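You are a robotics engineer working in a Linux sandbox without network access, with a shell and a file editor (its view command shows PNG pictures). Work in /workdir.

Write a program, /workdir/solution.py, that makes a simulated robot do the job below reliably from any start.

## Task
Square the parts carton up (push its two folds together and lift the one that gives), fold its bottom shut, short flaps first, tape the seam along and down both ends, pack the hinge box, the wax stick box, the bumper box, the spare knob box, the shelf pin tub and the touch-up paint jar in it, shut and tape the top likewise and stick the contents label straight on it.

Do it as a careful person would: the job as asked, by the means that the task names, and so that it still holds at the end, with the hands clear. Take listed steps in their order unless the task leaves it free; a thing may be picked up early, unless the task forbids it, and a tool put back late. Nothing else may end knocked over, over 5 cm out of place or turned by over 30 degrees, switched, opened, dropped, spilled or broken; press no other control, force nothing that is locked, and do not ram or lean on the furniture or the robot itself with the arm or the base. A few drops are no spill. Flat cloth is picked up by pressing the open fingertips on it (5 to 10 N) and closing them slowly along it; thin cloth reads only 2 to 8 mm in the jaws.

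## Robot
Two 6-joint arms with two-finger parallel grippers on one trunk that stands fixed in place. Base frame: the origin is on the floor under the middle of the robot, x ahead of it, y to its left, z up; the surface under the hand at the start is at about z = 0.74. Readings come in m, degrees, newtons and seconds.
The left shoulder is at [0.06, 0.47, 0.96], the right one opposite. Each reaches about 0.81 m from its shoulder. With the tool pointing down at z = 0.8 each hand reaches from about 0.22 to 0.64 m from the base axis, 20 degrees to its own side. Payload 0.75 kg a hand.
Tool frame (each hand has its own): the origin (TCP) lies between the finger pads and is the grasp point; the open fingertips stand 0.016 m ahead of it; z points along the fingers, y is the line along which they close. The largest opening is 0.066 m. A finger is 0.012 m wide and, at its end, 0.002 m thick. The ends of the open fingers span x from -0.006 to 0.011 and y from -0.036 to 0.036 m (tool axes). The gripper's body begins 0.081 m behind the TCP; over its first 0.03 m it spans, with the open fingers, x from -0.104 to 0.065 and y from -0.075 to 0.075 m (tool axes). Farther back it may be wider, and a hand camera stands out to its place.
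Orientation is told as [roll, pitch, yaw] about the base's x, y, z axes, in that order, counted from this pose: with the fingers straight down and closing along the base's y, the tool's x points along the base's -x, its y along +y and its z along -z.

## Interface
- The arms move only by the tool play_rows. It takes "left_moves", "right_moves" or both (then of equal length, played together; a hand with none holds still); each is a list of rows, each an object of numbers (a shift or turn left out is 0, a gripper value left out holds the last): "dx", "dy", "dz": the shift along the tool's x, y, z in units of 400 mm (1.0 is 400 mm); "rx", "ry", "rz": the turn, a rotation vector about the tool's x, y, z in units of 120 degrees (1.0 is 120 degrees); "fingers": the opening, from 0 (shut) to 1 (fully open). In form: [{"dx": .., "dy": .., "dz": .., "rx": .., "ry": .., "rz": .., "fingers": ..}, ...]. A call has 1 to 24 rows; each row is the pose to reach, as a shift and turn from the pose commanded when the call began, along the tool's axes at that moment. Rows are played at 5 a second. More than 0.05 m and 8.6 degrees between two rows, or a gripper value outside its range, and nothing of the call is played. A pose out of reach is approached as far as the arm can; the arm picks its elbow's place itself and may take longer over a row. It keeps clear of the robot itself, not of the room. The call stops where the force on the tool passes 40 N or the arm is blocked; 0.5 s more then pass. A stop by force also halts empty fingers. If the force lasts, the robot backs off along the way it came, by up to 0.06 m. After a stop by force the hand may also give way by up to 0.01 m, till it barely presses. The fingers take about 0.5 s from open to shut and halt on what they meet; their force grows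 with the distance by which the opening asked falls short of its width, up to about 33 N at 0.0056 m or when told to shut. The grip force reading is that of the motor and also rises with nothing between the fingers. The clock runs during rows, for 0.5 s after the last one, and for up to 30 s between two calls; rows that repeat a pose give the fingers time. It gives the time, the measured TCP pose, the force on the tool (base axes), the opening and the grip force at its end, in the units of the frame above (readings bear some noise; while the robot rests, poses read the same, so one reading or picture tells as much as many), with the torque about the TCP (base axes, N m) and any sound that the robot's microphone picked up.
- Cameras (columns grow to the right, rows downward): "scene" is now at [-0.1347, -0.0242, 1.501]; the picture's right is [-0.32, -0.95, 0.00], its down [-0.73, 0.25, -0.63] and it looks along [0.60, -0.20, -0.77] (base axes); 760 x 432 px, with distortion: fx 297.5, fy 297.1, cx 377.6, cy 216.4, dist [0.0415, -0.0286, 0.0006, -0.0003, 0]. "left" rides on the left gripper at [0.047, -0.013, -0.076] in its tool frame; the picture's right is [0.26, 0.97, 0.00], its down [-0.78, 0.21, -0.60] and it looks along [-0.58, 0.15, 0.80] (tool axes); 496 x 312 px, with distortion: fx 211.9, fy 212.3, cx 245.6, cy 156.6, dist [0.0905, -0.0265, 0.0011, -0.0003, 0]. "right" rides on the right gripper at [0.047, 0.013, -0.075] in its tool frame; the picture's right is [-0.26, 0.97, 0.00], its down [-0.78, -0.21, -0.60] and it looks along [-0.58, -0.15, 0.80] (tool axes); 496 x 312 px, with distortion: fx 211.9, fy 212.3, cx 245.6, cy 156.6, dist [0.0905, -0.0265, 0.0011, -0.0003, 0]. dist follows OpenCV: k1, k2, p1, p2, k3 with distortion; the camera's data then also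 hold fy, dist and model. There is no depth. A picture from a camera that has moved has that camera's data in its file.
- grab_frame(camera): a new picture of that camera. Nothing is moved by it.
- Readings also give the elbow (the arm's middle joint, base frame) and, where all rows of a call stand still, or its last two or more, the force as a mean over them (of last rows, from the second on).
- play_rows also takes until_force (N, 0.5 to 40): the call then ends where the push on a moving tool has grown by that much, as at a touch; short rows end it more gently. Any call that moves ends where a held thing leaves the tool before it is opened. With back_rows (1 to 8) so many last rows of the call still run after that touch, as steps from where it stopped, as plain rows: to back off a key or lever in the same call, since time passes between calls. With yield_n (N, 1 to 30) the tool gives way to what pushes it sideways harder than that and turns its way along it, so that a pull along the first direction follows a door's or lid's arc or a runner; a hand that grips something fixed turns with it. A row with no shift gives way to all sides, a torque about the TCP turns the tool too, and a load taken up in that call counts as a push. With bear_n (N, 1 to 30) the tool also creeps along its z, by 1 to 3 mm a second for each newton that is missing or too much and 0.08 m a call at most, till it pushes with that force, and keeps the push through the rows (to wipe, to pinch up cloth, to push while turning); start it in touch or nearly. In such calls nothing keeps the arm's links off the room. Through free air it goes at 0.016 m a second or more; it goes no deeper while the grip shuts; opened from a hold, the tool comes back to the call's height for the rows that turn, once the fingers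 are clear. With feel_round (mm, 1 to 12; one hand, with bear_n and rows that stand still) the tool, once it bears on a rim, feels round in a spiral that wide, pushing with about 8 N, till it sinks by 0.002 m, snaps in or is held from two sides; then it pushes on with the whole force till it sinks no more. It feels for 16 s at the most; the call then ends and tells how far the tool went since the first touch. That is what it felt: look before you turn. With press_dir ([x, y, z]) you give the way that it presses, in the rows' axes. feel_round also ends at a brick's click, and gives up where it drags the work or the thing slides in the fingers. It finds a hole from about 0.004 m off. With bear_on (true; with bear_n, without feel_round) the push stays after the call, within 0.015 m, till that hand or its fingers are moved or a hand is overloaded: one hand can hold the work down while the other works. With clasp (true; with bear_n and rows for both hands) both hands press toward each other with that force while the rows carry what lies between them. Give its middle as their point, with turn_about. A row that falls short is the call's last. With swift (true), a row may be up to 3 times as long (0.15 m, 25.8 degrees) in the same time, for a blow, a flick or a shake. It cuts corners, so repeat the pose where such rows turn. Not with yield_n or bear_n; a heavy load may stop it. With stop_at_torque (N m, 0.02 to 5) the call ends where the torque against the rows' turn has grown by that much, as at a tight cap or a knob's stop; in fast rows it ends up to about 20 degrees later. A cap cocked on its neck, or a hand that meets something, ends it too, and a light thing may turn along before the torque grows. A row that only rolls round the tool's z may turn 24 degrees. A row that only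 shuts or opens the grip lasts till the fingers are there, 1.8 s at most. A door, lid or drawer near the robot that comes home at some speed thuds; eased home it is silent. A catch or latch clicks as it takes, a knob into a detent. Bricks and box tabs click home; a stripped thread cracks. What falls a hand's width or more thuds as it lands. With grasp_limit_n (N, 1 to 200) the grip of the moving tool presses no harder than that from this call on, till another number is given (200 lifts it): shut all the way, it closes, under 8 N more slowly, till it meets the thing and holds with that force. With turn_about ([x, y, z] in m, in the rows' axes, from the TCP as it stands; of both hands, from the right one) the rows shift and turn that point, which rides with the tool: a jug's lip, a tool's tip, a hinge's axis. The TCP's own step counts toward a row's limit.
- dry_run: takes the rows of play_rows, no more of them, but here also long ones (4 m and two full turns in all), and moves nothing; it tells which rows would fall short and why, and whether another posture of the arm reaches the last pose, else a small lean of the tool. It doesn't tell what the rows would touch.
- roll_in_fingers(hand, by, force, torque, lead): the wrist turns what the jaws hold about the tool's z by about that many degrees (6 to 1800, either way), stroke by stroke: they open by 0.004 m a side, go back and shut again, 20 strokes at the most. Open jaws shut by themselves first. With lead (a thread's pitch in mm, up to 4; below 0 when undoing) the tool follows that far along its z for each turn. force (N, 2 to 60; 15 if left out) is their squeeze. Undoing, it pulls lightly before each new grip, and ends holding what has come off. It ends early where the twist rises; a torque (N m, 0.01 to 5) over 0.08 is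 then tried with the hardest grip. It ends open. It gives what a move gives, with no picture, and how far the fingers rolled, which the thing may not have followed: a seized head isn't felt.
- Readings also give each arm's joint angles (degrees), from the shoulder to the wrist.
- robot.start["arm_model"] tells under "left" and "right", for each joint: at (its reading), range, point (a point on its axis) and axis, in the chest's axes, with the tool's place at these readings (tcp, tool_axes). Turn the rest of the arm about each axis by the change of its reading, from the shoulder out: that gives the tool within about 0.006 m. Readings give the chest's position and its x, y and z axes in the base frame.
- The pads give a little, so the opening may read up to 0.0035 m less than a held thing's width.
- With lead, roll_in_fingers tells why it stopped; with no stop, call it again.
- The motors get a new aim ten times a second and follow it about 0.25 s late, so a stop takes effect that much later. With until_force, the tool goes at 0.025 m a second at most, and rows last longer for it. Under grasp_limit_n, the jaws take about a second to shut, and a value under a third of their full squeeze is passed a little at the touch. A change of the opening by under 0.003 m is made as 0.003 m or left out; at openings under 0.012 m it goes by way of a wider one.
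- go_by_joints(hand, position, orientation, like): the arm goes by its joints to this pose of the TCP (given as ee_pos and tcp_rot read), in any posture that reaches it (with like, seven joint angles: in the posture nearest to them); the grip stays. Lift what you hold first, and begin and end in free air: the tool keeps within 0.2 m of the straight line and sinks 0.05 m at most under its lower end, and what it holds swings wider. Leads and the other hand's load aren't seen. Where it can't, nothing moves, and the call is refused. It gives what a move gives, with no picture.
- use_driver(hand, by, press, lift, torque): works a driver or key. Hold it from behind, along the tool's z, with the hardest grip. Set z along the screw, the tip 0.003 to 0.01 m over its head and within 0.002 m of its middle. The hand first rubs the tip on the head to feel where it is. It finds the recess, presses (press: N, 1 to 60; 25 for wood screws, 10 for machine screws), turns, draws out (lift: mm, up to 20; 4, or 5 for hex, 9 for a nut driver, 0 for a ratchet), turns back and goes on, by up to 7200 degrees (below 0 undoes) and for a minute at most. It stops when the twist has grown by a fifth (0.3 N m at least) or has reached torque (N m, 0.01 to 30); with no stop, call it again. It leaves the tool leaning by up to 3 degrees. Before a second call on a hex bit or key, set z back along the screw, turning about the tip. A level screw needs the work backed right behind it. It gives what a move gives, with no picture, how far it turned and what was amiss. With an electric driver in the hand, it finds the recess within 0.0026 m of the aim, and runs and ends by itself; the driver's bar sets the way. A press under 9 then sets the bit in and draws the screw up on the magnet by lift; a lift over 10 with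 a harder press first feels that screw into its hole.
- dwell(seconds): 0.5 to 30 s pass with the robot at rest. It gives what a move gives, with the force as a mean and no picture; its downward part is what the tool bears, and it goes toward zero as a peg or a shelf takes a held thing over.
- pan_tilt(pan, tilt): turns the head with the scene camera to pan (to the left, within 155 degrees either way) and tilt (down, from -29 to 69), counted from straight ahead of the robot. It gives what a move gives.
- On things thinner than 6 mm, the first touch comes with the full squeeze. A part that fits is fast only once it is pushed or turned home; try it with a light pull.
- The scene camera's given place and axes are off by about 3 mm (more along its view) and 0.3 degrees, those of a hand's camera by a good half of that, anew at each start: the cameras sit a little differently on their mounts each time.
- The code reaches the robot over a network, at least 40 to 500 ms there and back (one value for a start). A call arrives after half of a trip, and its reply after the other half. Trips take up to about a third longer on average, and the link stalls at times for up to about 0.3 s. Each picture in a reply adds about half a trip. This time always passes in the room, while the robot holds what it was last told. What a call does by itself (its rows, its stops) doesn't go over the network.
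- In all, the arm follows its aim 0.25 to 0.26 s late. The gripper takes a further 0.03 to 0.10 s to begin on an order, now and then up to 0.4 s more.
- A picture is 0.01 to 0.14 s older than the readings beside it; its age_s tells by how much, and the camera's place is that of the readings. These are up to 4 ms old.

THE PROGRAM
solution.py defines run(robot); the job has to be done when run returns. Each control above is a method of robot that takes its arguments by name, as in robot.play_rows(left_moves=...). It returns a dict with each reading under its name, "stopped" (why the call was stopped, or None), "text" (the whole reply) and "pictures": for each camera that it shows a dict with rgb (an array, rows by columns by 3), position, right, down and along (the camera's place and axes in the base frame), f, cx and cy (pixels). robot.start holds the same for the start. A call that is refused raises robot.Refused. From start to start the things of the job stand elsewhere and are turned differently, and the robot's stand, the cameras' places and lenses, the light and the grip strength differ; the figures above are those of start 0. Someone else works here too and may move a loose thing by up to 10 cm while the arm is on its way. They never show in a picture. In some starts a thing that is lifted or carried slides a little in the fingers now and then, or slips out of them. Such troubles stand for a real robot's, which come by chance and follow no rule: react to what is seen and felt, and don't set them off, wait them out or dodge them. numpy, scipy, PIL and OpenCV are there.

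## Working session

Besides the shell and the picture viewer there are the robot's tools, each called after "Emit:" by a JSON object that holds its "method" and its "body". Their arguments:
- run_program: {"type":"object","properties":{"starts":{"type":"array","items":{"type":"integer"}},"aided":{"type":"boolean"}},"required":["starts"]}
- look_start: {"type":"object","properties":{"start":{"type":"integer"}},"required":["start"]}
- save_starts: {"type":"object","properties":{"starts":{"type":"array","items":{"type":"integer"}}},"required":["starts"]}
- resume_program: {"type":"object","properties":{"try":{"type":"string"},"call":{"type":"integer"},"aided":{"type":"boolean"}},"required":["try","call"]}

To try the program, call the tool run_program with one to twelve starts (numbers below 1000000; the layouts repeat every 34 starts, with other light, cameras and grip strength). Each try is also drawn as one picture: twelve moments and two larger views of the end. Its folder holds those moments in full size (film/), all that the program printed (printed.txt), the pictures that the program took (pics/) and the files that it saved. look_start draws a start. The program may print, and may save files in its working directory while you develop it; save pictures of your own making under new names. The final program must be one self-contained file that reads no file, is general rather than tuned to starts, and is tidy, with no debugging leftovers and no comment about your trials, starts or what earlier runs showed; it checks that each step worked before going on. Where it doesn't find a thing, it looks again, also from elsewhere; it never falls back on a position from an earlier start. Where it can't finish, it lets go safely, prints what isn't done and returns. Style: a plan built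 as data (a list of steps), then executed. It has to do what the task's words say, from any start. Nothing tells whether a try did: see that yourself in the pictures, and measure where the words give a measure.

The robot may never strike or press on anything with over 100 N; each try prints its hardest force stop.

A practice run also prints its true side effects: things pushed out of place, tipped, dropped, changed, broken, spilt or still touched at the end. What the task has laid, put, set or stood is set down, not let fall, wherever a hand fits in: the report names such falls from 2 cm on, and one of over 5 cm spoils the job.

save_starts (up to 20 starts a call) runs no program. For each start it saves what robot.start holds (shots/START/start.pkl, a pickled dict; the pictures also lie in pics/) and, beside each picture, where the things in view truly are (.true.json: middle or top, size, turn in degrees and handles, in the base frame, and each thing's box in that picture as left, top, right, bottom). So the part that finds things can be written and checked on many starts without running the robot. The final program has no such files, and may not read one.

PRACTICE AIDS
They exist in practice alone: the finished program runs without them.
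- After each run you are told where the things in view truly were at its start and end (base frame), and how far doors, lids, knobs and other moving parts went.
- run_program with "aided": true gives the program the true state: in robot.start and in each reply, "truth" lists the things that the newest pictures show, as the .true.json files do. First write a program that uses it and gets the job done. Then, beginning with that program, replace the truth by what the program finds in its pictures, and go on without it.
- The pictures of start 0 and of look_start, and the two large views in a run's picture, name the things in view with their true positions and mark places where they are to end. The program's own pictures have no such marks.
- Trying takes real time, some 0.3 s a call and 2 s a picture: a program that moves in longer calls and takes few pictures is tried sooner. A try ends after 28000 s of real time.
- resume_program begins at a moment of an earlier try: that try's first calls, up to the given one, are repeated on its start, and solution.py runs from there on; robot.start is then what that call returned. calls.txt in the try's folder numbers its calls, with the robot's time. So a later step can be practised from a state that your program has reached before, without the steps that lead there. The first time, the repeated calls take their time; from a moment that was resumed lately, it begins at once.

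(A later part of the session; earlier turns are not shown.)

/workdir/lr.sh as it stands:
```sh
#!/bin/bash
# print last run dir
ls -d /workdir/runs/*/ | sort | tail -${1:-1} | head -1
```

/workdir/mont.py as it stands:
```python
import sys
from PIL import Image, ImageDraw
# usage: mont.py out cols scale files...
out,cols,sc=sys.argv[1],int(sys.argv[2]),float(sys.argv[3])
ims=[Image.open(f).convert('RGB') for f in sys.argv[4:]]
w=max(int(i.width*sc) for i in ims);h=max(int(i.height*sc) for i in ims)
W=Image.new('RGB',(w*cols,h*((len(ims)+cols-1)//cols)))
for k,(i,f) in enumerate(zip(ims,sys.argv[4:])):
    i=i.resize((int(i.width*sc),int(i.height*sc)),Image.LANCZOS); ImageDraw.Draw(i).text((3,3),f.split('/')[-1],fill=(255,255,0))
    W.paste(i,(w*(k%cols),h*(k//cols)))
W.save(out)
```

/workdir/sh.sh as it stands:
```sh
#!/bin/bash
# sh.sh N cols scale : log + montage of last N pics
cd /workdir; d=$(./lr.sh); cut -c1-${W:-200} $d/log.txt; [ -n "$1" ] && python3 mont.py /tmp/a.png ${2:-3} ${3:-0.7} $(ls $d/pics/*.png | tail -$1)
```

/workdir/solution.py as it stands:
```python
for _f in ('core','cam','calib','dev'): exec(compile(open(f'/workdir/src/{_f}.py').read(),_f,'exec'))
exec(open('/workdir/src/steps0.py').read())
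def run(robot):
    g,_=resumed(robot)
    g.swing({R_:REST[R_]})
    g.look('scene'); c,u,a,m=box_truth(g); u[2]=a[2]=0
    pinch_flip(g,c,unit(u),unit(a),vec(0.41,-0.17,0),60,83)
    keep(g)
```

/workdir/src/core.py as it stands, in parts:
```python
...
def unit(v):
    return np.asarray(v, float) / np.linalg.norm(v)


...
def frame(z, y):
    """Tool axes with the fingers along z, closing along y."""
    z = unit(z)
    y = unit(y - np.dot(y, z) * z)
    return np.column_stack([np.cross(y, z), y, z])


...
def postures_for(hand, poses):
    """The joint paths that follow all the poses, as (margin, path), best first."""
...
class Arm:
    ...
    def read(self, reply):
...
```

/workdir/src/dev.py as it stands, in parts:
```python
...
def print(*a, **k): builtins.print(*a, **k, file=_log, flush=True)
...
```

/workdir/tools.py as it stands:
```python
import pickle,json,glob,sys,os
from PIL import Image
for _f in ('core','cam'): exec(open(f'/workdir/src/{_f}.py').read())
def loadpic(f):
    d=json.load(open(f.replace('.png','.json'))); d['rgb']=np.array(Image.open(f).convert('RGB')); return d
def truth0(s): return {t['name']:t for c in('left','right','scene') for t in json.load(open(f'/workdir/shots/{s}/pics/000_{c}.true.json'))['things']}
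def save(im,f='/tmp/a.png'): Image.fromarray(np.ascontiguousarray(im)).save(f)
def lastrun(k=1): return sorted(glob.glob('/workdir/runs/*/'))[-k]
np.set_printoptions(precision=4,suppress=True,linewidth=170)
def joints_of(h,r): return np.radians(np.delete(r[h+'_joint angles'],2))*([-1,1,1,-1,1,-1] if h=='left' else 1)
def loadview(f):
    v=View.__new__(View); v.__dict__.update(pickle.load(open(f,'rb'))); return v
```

Emit:
{"method": "resume_program", "body": {"try": "025_start0", "call": 131, "aided": true}}

```text
start 0: the program crashed; ended at 234 s after 2 calls; force stops 0; side effects: hinge box was let fall 5 cm into its place; picture: runs/032_start0/film.png
truly, at the start (base frame, m): hinge box middle [0.308, 0.049, 0.76], turned 97.0 degrees; parts carton inside top [0.425, -0.26, 0.828], turned -90.0 degrees; wax stick box middle [0.345, -0.045, 0.751], turned -89.0 degrees; bumper box middle [0.424, 0.112, 0.75], turned 159.0 degrees; spare knob box middle [0.42, -0.045, 0.76], turned -89.0 degrees; shelf pin tub middle [0.502, 0.003, 0.757], turned 146.0 degrees; touch-up paint jar middle [0.414, 0.019, 0.761], turned -159.0 degrees; contents label middle [0.59, 0.005, 0.815], turned -90.0 degrees; parts carton front bottom flap middle [0.376, -0.26, 0.742], turned to 0.0 degrees (shut 90.0, open 0.0); parts carton left bottom flap middle [0.38, -0.225, 0.749], turned to 0.0 degrees (shut 90.0, open 0.0); parts carton back bottom flap middle [0.376, -0.43, 0.752], turned to 0.0 degrees (shut 90.0, open 0.0); parts carton left wall middle [0.47, -0.225, 0.749], turned to 2.0 degrees (shut 90.0, open 0.0); parts carton back wall middle [0.47, -0.43, 0.752], turned to 178.0 degrees (shut 90.0, open 0.0); parts carton left top flap middle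 [0.56, -0.225, 0.749], turned to 0.0 degrees (shut 90.0, open 0.0); parts carton front top flap middle [0.564, -0.26, 0.742], turned to 0.0 degrees (shut 90.0, open 0.0); parts carton back top flap middle [0.564, -0.43, 0.752], turned to 0.0 degrees (shut 90.0, open 0.0)
truly, at the end (base frame, m): parts carton middle [0.393, -0.224, 0.742], turned -89.0 degrees; hinge box middle [0.361, 0.094, 0.76], turned 98.0 degrees; wax stick box middle [0.393, 0.407, 0.751], turned 1.0 degrees; bumper box middle [0.358, 0.311, 0.75], turned -179.0 degrees; spare knob box middle [0.355, 0.499, 0.76], turned 0.0 degrees; shelf pin tub middle [0.456, 0.499, 0.757], turned -165.0 degrees; touch-up paint jar middle [0.446, 0.31, 0.761], turned -106.0 degrees; contents label middle [0.59, 0.005, 0.815], turned -90.0 degrees; parts carton left wall middle [0.391, -0.112, 0.828], turned to 82.9 degrees (shut 90.0, open 0.0); parts carton left bottom flap middle [0.301, -0.113, 0.828], turned to -0.9 degrees (shut 90.0, open 0.0); parts carton left top flap middle [0.481, -0.111, 0.828], turned to 0.0 degrees (shut 90.0, open 0.0); green light lead middle [0.396, 0.22, 0.743]; green plug middle [0.506, 0.172, 0.747], turned -90.0 degrees; parts carton back wall middle [0.393, -0.245, 0.914], turned to 97.1 degrees (shut 90.0, open 0.0); label feeder middle [0.616, 0.005, 0.777], turned -90.0 degrees; parts carton back bottom flap middle [0.299, -0.246, 0.913], turned to 1.7 degrees (shut 90.0, open 0.0)
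truly, parts that move: parts carton front bottom flap turns from 90 (shut) to 0 (open) degrees: 0 at the start, 0 to 0 on the way, 0 at the end; parts carton left bottom flap turns from 90 (shut) to 0 (open) degrees: 0 at the start, -0.9 to 0 on the way, -0.9 at the end; parts carton back bottom flap turns from 90 (shut) to 0 (open) degrees: 0 at the start, 0 to 1.7 on the way, 1.7 at the end; parts carton left wall turns from 90 (shut) to 0 (open) degrees: 2 at the start, 2 to 82.9 on the way, 82.9 at the end; parts carton back wall turns from 90 (shut) to 0 (open) degrees: 178 at the start, 97.1 to 178 on the way, 97.1 at the end; parts carton left top flap turns from 90 (shut) to 0 (open) degrees: 0 at the start, 0 to 0 on the way, 0 at the end; parts carton front top flap turns from 90 (shut) to 0 (open) degrees: 0 at the start, 0 to 0 on the way, 0 at the end; parts carton back top flap turns from 90 (shut) to 0 (open) degrees: 0 at the start, 0 to 0 on the way, 0 at the end
Traceback (most recent call last):
  File "solution.py", line 7, in run
    pinch_flip(g,c,unit(u),unit(a),vec(0.41,-0.17,0),60,83)
    ~~~~~~~~~~^^^^^^^^^^^^^^^^^^^^^^^^^^^^^^^^^^^^^^^^^^^^^
  File "<string>", line 64, in pinch_flip
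  File "<string>", line 29, in prepare
  File "core", line 171, in postures_for
<run_path>.OutOfReach: the left arm cannot follow the way from [ 0.231 -0.142  0.994]
```

```bash
cd /workdir && W=120 ./sh.sh 3 3 0.7
```

```text
   box c[ 0.393 -0.235  0.828] u[ 0.01 -1.    0.  ] a[1.   0.01 0.  ] th83 n6 res1.4
```

View /tmp/a.png

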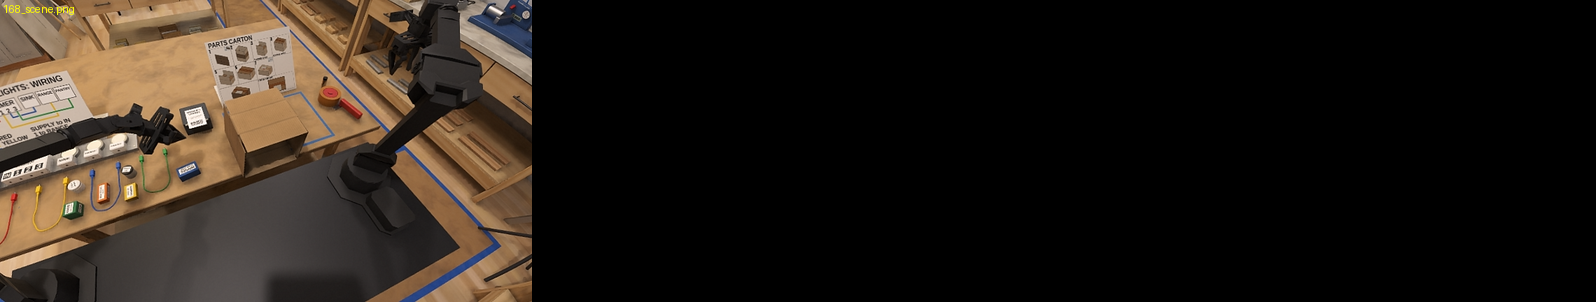

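```bash
cd /workdir && cat > /tmp/t.py <<'E'
exec(open('tools.py').read())
u,a=-Y,X; C0=np.column_stack([u,a,Z])
def flipway(h,c,to,yaw,ang,sg,off):
    s=1 if h=='left' else -1
    local=vec(-s*off,-0.111,0.086); z=vec(s*np.sin(np.radians(ang)),np.cos(np.radians(ang)),0); Rl=frame(z,sg*Z)
    def pose(c,C,back=0): return c+C@(local-back*z),C@Rl
    way=[pose(c,C0,0.06),pose(c,C0)]
    for ph in range(0,111,10):
        k=min(ph/90,1); sn,co=np.sin(np.radians(min(ph,90))),np.cos(np.radians(min(ph,90)))
        p=c*(1-k)+to*k; p[2]=TABLE+0.089*co+0.136*sn+0.04
        way.append(pose(p,rot(Z,yaw*k)@rot(Y,ph)@C0))
    return way,Rl[1,0]>0
for h in HANDS:
 for c in (vec(.39,-.23,.828),vec(.41,-.15,.828)):
  for to in (vec(.39,-.05,0),vec(.40,-.15,0)):
    for ang in (45,55,65):
        s=''
        for yaw in (0,45) if h=='left' else (0,-45):
          for sg in (1,-1):
            way,camfar=flipway(h,c,to,yaw,ang,sg,0.07)
            try: m=postures_for(h,way)[0][0]; s+=f' y{yaw}{"far" if camfar else "near"}:{m:3.0f}'
            except Trouble: s+=f' y{yaw}{"far" if camfar else "near"}:  x'
        print(h,c[:2],to[:2],ang,s,'wrist',(way[0][0]-0.2*way[0][1][:,2]).round(2))
E
python3 /tmp/t.py
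```

```text
left [ 0.39 -0.23] [ 0.39 -0.05] 45  y0far:  x y0near:  x y45far: 20 y45near:  x wrist [0.1  0.02 0.91]
left [ 0.39 -0.23] [ 0.39 -0.05] 55  y0far:  x y0near:  x y45far:  5 y45near:  x wrist [0.13 0.05 0.91]
left [ 0.39 -0.23] [ 0.39 -0.05] 65  y0far:  6 y0near:  x y45far: -0 y45near:  x wrist [0.17 0.08 0.91]
left [ 0.39 -0.23] [ 0.4  -0.15] 45  y0far:  x y0near:  x y45far: 20 y45near:  x wrist [0.1  0.02 0.91]
left [ 0.39 -0.23] [ 0.4  -0.15] 55  y0far:  x y0near:  x y45far:  7 y45near:  x wrist [0.13 0.05 0.91]
left [ 0.39 -0.23] [ 0.4  -0.15] 65  y0far:  x y0near:  x y45far:  x y45near:  x wrist [0.17 0.08 0.91]
left [ 0.41 -0.15] [ 0.39 -0.05] 45  y0far:  x y0near:  x y45far: 20 y45near:  x wrist [0.12 0.1  0.91]
left [ 0.41 -0.15] [ 0.39 -0.05] 55  y0far:  x y0near:  x y45far:  5 y45near:  x wrist [0.15 0.13 0.91]
left [ 0.41 -0.15] [ 0.39 -0.05] 65  y0far: 11 y0near:  x y45far: -0 y45near:  x wrist [0.19 0.16 0.91]
left [ 0.41 -0.15] [ 0.4  -0.15] 45  y0far:  x y0near:  x y45far: 23 y45near:  x wrist [0.12 0.1  0.91]
left [ 0.41 -0.15] [ 0.4  -0.15] 55  y0far:  x y0near:  x y45far:  7 y45near:  x wrist [0.15 0.13 0.91]
left [ 0.41 -0.15] [ 0.4  -0.15] 65  y0far:  x y0near:  x y45far:  x y45near:  x wrist [0.19 0.16 0.91]
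right [ 0.39 -0.23] [ 0.39 -0.05] 45  y0near:  x y0far:  x y-45near:  x y-45far:  x wrist [ 0.1  -0.48  0.91]
right [ 0.39 -0.23] [ 0.39 -0.05] 55  y0near:  5 y0far:  5 y-45near:  x y-45far:  x wrist [ 0.13 -0.51  0.91]
right [ 0.39 -0.23] [ 0.39 -0.05] 65  y0near: 13 y0far: 12 y-45near: -1 y-45far: -1 wrist [ 0.17 -0.54  0.91]
right [ 0.39 -0.23] [ 0.4  -0.15] 45  y0near:  x y0far:  x y-45near:  x y-45far:  x wrist [ 0.1  -0.48  0.91]
right [ 0.39 -0.23] [ 0.4  -0.15] 55  y0near:  5 y0far:  5 y-45near:  2 y-45far:  2 wrist [ 0.13 -0.51  0.91]
right [ 0.39 -0.23] [ 0.4  -0.15] 65  y0near: 13 y0far: 12 y-45near: 12 y-45far: 12 wrist [ 0.17 -0.54  0.91]
right [ 0.41 -0.15] [ 0.39 -0.05] 45  y0near:  x y0far:  x y-45near:  x y-45far:  x wrist [ 0.12 -0.4   0.91]
right [ 0.41 -0.15] [ 0.39 -0.05] 55  y0near:  7 y0far:  x y-45near:  x y-45far:  x wrist [ 0.15 -0.43  0.91]
right [ 0.41 -0.15] [ 0.39 -0.05] 65  y0near: 13 y0far: 10 y-45near: -3 y-45far: -3 wrist [ 0.19 -0.46  0.91]
right [ 0.41 -0.15] [ 0.4  -0.15] 45  y0near:  x y0far:  x y-45near:  x y-45far:  x wrist [ 0.12 -0.4   0.91]
right [ 0.41 -0.15] [ 0.4  -0.15] 55  y0near:  7 y0far:  x y-45near:  x y-45far:  x wrist [ 0.15 -0.43  0.91]
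right [ 0.41 -0.15] [ 0.4  -0.15] 65  y0near: 13 y0far: 10 y-45near:  9 y-45far:  9 wrist [ 0.19 -0.46  0.91]
```

```bash
cd /workdir && sed -i 's/vec(0.41,-0.17,0),60,83/vec(0.41,-0.14,0),45,83/' solution.py && cat > /tmp/t2.py <<'E'
exec(open('tools.py').read())
u,a=-Y,X; C0=np.column_stack([u,a,Z]); c=vec(.393,-.235,.828); to=vec(.41,-.14,0); yaw=45
local = vec(0.085 * np.cos(np.radians(83)) - 0.055, -0.111, 0.086)
z = unit(vec(1, 1, 0)); Rl = frame(z, Z)
if Rl[1, 0] < 0: Rl = frame(z, -Z)
def pose(c, C, back=0): return c + C @ (local - back * z), C @ Rl
st=pose(c,C0,.07); way=[(st[0]+.08*Z,st[1]),st,pose(c,C0)]
for ph in range(0, 91, 10):
    k = ph / 90; s, co = np.sin(np.radians(ph)), np.cos(np.radians(ph))
    p = c * (1 - k) + to * k; p[2] = TABLE + 0.089 * co + 0.136 * s + 0.05
    way.append(pose(p, rot(Z, yaw * k) @ rot(np.cross(Z, a), ph) @ C0))
for w in way: print(np.degrees(ik('left',*w)).round())
print(postures_for('left',way)[0][0])
E
python3 /tmp/t2.py
```

```text
[-86.  36.  89. 123.  52. -47.]
[-86.  46.  89. 129.  58. -56.]
[-81.  55.  70. 128.  48. -50.]
[-81.  49.  71. 124.  45. -44.]
[-81.  45.  65. 102.  41. -29.]
[-79.  44.  56.  79.  42. -13.]
[-77.  44.  45.  61.  47.  -1.]
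[-75.  47.  33.  47.  55.   6.]
[-71.  50.  22.  37.  63.   8.]
[-68.  48.  22.  29.  66.   3.]
[-64.  42.  34.  24.  61.  -4.]
[-60.  36.  48.  18.  54. -11.]
[-56.  30.  62.  11.  44. -16.]
3.9020350255666267
```

```bash
cd /workdir; ls; wc -l src/*.py; cat solution.py
```

```text
ana1.py
ana2.py
ana3.py
ana4.py
cache
crop.py
hdr.py
lr.sh
mock.py
mont.py
pics
runs
sh.sh
shots
solution.py
src
start0
tools.py
   32 src/calib.py
  165 src/cam.py
  393 src/core.py
  104 src/dev.py
   70 src/steps0.py
  764 total
for _f in ('core','cam','calib','dev'): exec(compile(open(f'/workdir/src/{_f}.py').read(),_f,'exec'))
exec(open('/workdir/src/steps0.py').read())
def run(robot):
    g,_=resumed(robot)
    g.swing({R_:REST[R_]})
    g.look('scene'); c,u,a,m=box_truth(g); u[2]=a[2]=0
    pinch_flip(g,c,unit(u),unit(a),vec(0.41,-0.14,0),45,83)
    keep(g)
```

```bash
cd /workdir; cat src/core.py
```

```text
import cv2
import numpy as np
from scipy import ndimage
from scipy.optimize import least_squares, minimize
from scipy.spatial.transform import Rotation

# ---------------------------------------------------------------- geometry

X, Y, Z = np.eye(3)
TABLE = 0.74
DOWN = np.diag([-1.0, 1.0, -1.0])
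HANDS = ("left", "right")


class Trouble(Exception):
    """A step could not be done."""


class OutOfReach(Trouble):
    """The arm cannot take that pose."""


def vec(*a):
    return np.array(a, float)


def unit(v):
    return np.asarray(v, float) / np.linalg.norm(v)


def rot(axis, degrees):
    return Rotation.from_rotvec(unit(axis) * np.radians(degrees)).as_matrix()


def turn_of(R):
    """Rotation vector of R, in degrees."""
    return Rotation.from_matrix(R).as_rotvec(degrees=True)


def turned(vector):
    return Rotation.from_rotvec(vector, degrees=True).as_matrix()


def heading(degrees):
    return vec(np.cos(np.radians(degrees)), np.sin(np.radians(degrees)), 0)


def azimuth(v):
    return float(np.degrees(np.arctan2(v[1], v[0])))


def wrap(degrees, period=360.0):
    return (degrees + period / 2) % period - period / 2


def frame(z, y):
    """Tool axes with the fingers along z, closing along y."""
    z = unit(z)
    y = unit(y - np.dot(y, z) * z)
    return np.column_stack([np.cross(y, z), y, z])


def aim(az, down, roll=0.0):
    """Tool axes pointing toward azimuth az and down; at roll 0 the hand camera is underneath."""
    return rot(Z, az) @ rot(Y, 90 + down) @ rot(Z, roll)


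def between(a, b, k):
    return a[0] + (b[0] - a[0]) * k, a[1] @ turned(turn_of(a[1].T @ b[1]) * k)


def steps_needed(a, b, step, turn):
    far = max(np.linalg.norm(b[0] - a[0]) / step, np.linalg.norm(turn_of(a[1].T @ b[1])) / turn)
    return max(1, int(np.ceil(far - 1e-6)))


# ---------------------------------------------------------------- arm kinematics

SHOULDER = {"left": vec(0.06, 0.47, 0.96), "right": vec(0.06, -0.47, 0.96)}
ELBOW = vec(0.0595, 0.0, 0.3)
UPPER_ARM, ELBOW_LEAN = np.linalg.norm(ELBOW), np.arctan2(ELBOW[0], ELBOW[2])
FOREARM, WRIST_TO_TCP = 0.3, 0.1997
JOINT_RANGE = np.radians([[-175, 175], [-104, 70], [2, 178], [-175, 175], [-105, 126], [-175, 175]])
JOINT_SIGN = {"left": vec(-1, 1, 1, -1, 1, -1), "right": np.ones(6)}
JOINT_FRICTION = np.radians([0.17, 1.0, 0.5, 0.15, 0.23, 0.2])
JOINT_STIFFNESS = vec(170, 230, 200, 60, 110, 25)


def about_z(a):
    c, s = np.cos(a), np.sin(a)
    return np.array([[c, -s, 0], [s, c, 0], [0, 0, 1]])


def about_y(a):
    c, s = np.cos(a), np.sin(a)
    return np.array([[c, 0, s], [0, 1, 0], [-s, 0, c]])


def chain(hand, q):
    """Point and axis of each joint, and the tool pose."""
    R0 = about_z(q[0])
    R1 = R0 @ about_y(q[1])
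    R2 = R1 @ about_y(q[2])
    R3 = R2 @ about_z(q[3])
    R = R3 @ about_y(q[4]) @ about_z(q[5])
    shoulder = SHOULDER[hand]
    elbow = shoulder + R1 @ ELBOW
    wrist = elbow + FOREARM * R2[:, 2]
    points = np.array([shoulder, shoulder, elbow, wrist, wrist, wrist])
    axes = np.array([Z, R0[:, 1], R0[:, 1], R2[:, 2], R3[:, 1], R[:, 2]])
    return points, axes, (wrist + WRIST_TO_TCP * R[:, 2], R)


def fk(hand, q):
    return chain(hand, q)[2]


def ik(hand, p, R, near=None):
    """Joint angles for a tool pose, in the wrist posture nearest to `near`."""
    w = p - WRIST_TO_TCP * R[:, 2] - SHOULDER[hand]
    cosine = (w @ w - UPPER_ARM ** 2 - FOREARM ** 2) / (2 * UPPER_ARM * FOREARM)
    if abs(cosine) > 1:
        raise OutOfReach(f"the {hand} arm does not reach {np.round(p, 3)}")
    bend = np.arccos(cosine)
    q0 = np.arctan2(w[1], w[0])
    q1 = (np.arctan2(np.hypot(w[0], w[1]), w[2]) - ELBOW_LEAN
          - np.arctan2(FOREARM * np.sin(bend), UPPER_ARM + FOREARM * cosine))
    q2 = bend + ELBOW_LEAN
    W = (about_z(q0) @ about_y(q1 + q2)).T @ R
    q3, q4, q5 = np.arctan2(W[1, 2], W[0, 2]), np.arccos(np.clip(W[2, 2], -1, 1)), np.arctan2(W[2, 1], -W[2, 0])
    q = vec(q0, q1, q2, q3, q4, q5)
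    if near is None:
        return q
    return min((q, other_wrist(q)), key=lambda s: np.abs(s - near).sum())


def other_wrist(q):
    """The second wrist posture that gives the same tool pose."""
    return vec(*q[:3], q[3] - np.copysign(np.pi, q[3]), -q[4], q[5] - np.copysign(np.pi, q[5]))


def densify(poses, step=0.03, turn=6.5):
    out = [poses[0]]
    for a, b in zip(poses, poses[1:]):
        n = steps_needed(a, b, step, turn)
        out += [between(a, b, (i + 1) / n) for i in range(n)]
    return out


def joints_along(hand, poses, q):
    path = []
    for p, R in poses:
        before, q = q, ik(hand, p, R, near=q)
        if np.abs(q - before).max() > 0.9 or np.any(q < JOINT_RANGE[:, 0]) or np.any(q > JOINT_RANGE[:, 1]):
            raise OutOfReach(f"the {hand} arm's joints cannot follow to {np.round(p, 3)}")
        path.append(q)
    return path


def postures_for(hand, poses):
    """The joint paths that follow all the poses, as (margin, path), best first."""
    poses, found = densify(poses), []
    first = ik(hand, *poses[0])
    for q in (first, other_wrist(first)):
        try:
            path = joints_along(hand, poses, q)
            found.append((min(map(joint_margin, path)), path))
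        except OutOfReach:
            pass
    if not found:
        raise OutOfReach(f"the {hand} arm cannot follow the way from {np.round(poses[0][0], 3)}")
    return sorted(found, key=lambda f: -f[0])


def joint_margin(q):
    """Degrees left to the nearest joint limit, full stretch or straight wrist."""
    left = min((q - JOINT_RANGE[:, 0]).min(), (JOINT_RANGE[:, 1] - q).min(), q[2] - ELBOW_LEAN - 0.12, abs(q[4]) - 0.1)
    return float(np.degrees(left))


def joint_torques(hand, q, force, at):
    points, axes, _ = chain(hand, q)
    return np.cross(axes, at - points) @ force


def sag(hand, q, load):
    """How far the soft joints give under the arm's own weight and a load (newtons, place in the tool frame)."""
    points, axes, (p, R) = chain(hand, q)
    own = (joint_torques(hand, q, -5.5 * Z, points[2]) * [0, 1, 0, 0, 0, 0]
           + joint_torques(hand, q, -6.9 * Z, (points[2] + points[3]) / 2) * [0, 1, 1, 0, 0, 0]
           + joint_torques(hand, q, -8.8 * Z, points[3] + 0.08 * R[:, 2]))
    give = np.radians(own * [0, 0.2, 0.17, 0, 0, 0] + [0, -0.72, -0.58, 0, 0, 0])
    return give + joint_torques(hand, q, -load[0] * Z, p + R @ load[1]) / JOINT_STIFFNESS


# ---------------------------------------------------------------- motion

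NO_LOAD = (0.0, np.zeros(3))


def halted(reply):
    return bool(reply["stopped"]) or "now the measured one" in reply["text"]


class Arm:
    """One arm's state. Poses are true ones: the readings corrected by the calibrated joint offsets."""

    def __init__(self, hand, reply):
        self.hand = hand
        self.offset = np.zeros(6)
        self.load = NO_LOAD
        self.read(reply)
        self.resync()

    def read(self, reply):
        hand = self.hand
        angles = np.radians(np.delete(reply[hand + "_joint angles"], 2))
        self.angles = angles * JOINT_SIGN[hand]
        self.reading = (np.array(reply[hand + "_ee_pos"], float),
                        Rotation.from_euler("xyz", reply[hand + "_tcp_rot"], degrees=True).as_matrix() @ DOWN)
        self.opening = reply[hand + "_opening"]
        self.force = np.array(reply[hand + "_contact_force"], float)

    def resync(self):
        """Take the measured pose as the commanded one, as the robot does after a stop."""
        self.sent = self.reading
        self.goal = self.q
        self.trim = np.zeros(6)

    def corrected(self, offset):
        (p0, R0), (p1, R1) = fk(self.hand, self.angles), fk(self.hand, self.angles + offset)
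        return self.reading[0] + p1 - p0, R1 @ R0.T @ self.reading[1]

    @property
    def pose(self):
        return self.corrected(self.offset)

    @property
    def q(self):
        rough = self.angles + self.offset
        try:
            fine = ik(self.hand, *self.pose, near=rough)
        except OutOfReach:
            return rough
        return fine if np.abs(fine - rough).max() < 0.006 else rough

    @property
    def target(self):
        return fk(self.hand, self.goal)

    def command(self, q, lead):
        """The pose to send so that the soft joints come to q; lead overcomes their friction."""
        c = q - self.offset - sag(self.hand, q, self.load) + self.trim + lead * JOINT_FRICTION
        c[2] = max(c[2], ELBOW_LEAN + 0.08)
        return fk(self.hand, np.clip(c, JOINT_RANGE[:, 0] + 0.01, JOINT_RANGE[:, 1] - 0.01))

    def commands(self, path, start):
        lead, out = np.zeros(6), []
        for before, q in zip([start] + path, path):
            lead = np.clip(lead + (q - before) / np.radians(0.12), -1, 1)
            out.append(self.command(q, lead))
        return out + [out[-1], self.command(path[-1], np.zeros(6))]


class Rig:
    """Moves both arms and takes pictures."""

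    def __init__(self, robot):
        self.robot = robot
        self.arm = {hand: Arm(hand, robot.start) for hand in HANDS}
        self.reply = robot.start
        self.camera_fix = {name: np.zeros(6) for name in ("scene",) + HANDS}

    def call(self, name, **arguments):
        reply = getattr(self.robot, name)(**arguments)
        if "left_ee_pos" in reply:
            self.reply = reply
            for arm in self.arm.values():
                arm.read(reply)
        return reply

    def pose(self, hand):
        return self.arm[hand].pose

    def target(self, hand):
        return self.arm[hand].target

    def send(self, poses, fingers, **options):
        """Play commanded poses (hand: list); False if the robot stopped or fell short."""
        rows = {hand: [] for hand in poses}
        for k in range(len(next(iter(poses.values())))):
            last = {hand: rows[hand][-1] if k else self.arm[hand].sent for hand in poses}
            n = max(steps_needed(last[hand], poses[hand][k], 0.048, 8.3) for hand in poses)
            for hand in poses:
                rows[hand] += [between(last[hand], poses[hand][k], (i + 1) / n) for i in range(n)]
        for first in range(0, len(next(iter(rows.values()))), 24):
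            moves = {}
            for hand in rows:
                p0, R0 = self.arm[hand].sent
                moves[hand + "_moves"] = [
                    dict(zip(("dx", "dy", "dz", "rx", "ry", "rz"),
                             np.r_[R0.T @ (p - p0) / 0.4, turn_of(R0.T @ R) / 120].tolist()),
                         **({} if fingers.get(hand) is None else {"fingers": float(fingers[hand])}))
                    for p, R in rows[hand][first:first + 24]]
            reply = self.call("play_rows", **moves, **options)
            for hand in rows:
                if halted(reply):
                    self.arm[hand].resync()
                else:
                    self.arm[hand].sent = rows[hand][first:first + 24][-1]
            if halted(reply):
                return False
        return True

    def follow(self, paths, fingers=None, start=None, **options):
        """Follow joint paths (hand: list of joint vectors) of equal length."""
        poses = {hand: self.arm[hand].commands(path, (start or {}).get(hand, self.arm[hand].goal))
                 for hand, path in paths.items()}
        for hand, path in paths.items():
            self.arm[hand].goal = path[-1]
        return self.send(poses, fingers or {}, **options)

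    def trace(self, ways, step=0.03, turn=6.5, fingers=None, **options):
        """Move straight through waypoints (hand: list of poses), both hands in step."""
        dense = {hand: [] for hand in ways}
        for k in range(len(next(iter(ways.values())))):
            last = {hand: ways[hand][k - 1] if k else self.target(hand) for hand in ways}
            n = max(steps_needed(last[hand], ways[hand][k], step, turn) for hand in ways)
            for hand in ways:
                dense[hand] += [between(last[hand], ways[hand][k], (i + 1) / n) for i in range(n)]
        return self.follow({hand: joints_along(hand, dense[hand], self.arm[hand].goal) for hand in ways}, fingers, **options)

    def go(self, hand, p=None, R=None, fingers=None, **options):
        now = self.target(hand)
        pose = (now[0] if p is None else np.asarray(p, float), now[1] if R is None else R)
        return self.trace({hand: [pose]}, fingers={hand: fingers}, **options)

    def shift(self, hand, by, **options):
        return self.go(hand, self.target(hand)[0] + by, **options)

    def swing_path(self, hand, q, least=1):
        q0 = self.arm[hand].goal
        n = max(least, int(np.degrees(np.abs(q - q0).max()) / 9) + 1)
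        while True:
            path = [q0 + (q - q0) * k / n for k in range(n + 1)]
            poses = [fk(hand, s) for s in path]
            if all(steps_needed(a, b, 0.036, 7.0) == 1 for a, b in zip(poses, poses[1:])):
                return path[1:]
            n += 1 + n // 8

    def swing(self, poses, fingers=None, **options):
        """Move by the joints to poses (hand: pose)."""
        goals = {hand: ik(hand, *pose) for hand, pose in poses.items()}
        n = max(len(self.swing_path(hand, q)) for hand, q in goals.items())
        paths = {hand: self.swing_path(hand, q, n) for hand, q in goals.items()}
        n = max(map(len, paths.values()))
        return self.follow({hand: path + path[-1:] * (n - len(path)) for hand, path in paths.items()}, fingers, **options)

    def by_joints(self, hand, q):
        """Go straight by the joints, also through a straight wrist."""
        arm = self.arm[hand]
        p, R = arm.command(q, np.zeros(6))
        like = np.insert(np.degrees(q - arm.offset) * JOINT_SIGN[hand], 2, 0.0)
        reply = self.call("go_by_joints", hand=hand, position=p.tolist(), like=like.tolist(),
                          orientation=Rotation.from_matrix(R @ DOWN.T).as_euler("xyz", degrees=True).tolist())
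        arm.sent, arm.goal = (p, R), q
        if halted(reply):
            arm.resync()
        return not halted(reply)

    def settle(self, hand, within=0.002, tries=3):
        """In free air: work off what is left between the target and the measured pose."""
        arm = self.arm[hand]
        for attempt in range(tries):
            (p, R), (p1, R1) = arm.pose, arm.target
            if np.linalg.norm(p1 - p) < within and np.linalg.norm(turn_of(R1 @ R.T)) < 0.7:
                break
            q = arm.q
            arm.trim = np.clip(arm.trim + (0.8 if attempt else 0.6) * (arm.goal - q), -0.05, 0.05)
            if not self.follow({hand: [arm.goal]}, start={hand: q}):
                break

    def grip(self, hand, opening, rows=4, **options):
        """Set the fingers (0 shut, 1 open) and return their opening in metres."""
        self.send({hand: [self.arm[hand].sent] * rows}, {hand: opening}, **options)
        return self.arm[hand].opening

    def look(self, camera):
        view = View(self.call("grab_frame", camera=camera)["pictures"][camera])
        if camera in HANDS:
            view.carry(self.arm[camera].reading, self.pose(camera))
        view.p, view.R = view.adjusted(self.camera_fix[camera])
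        return view
```

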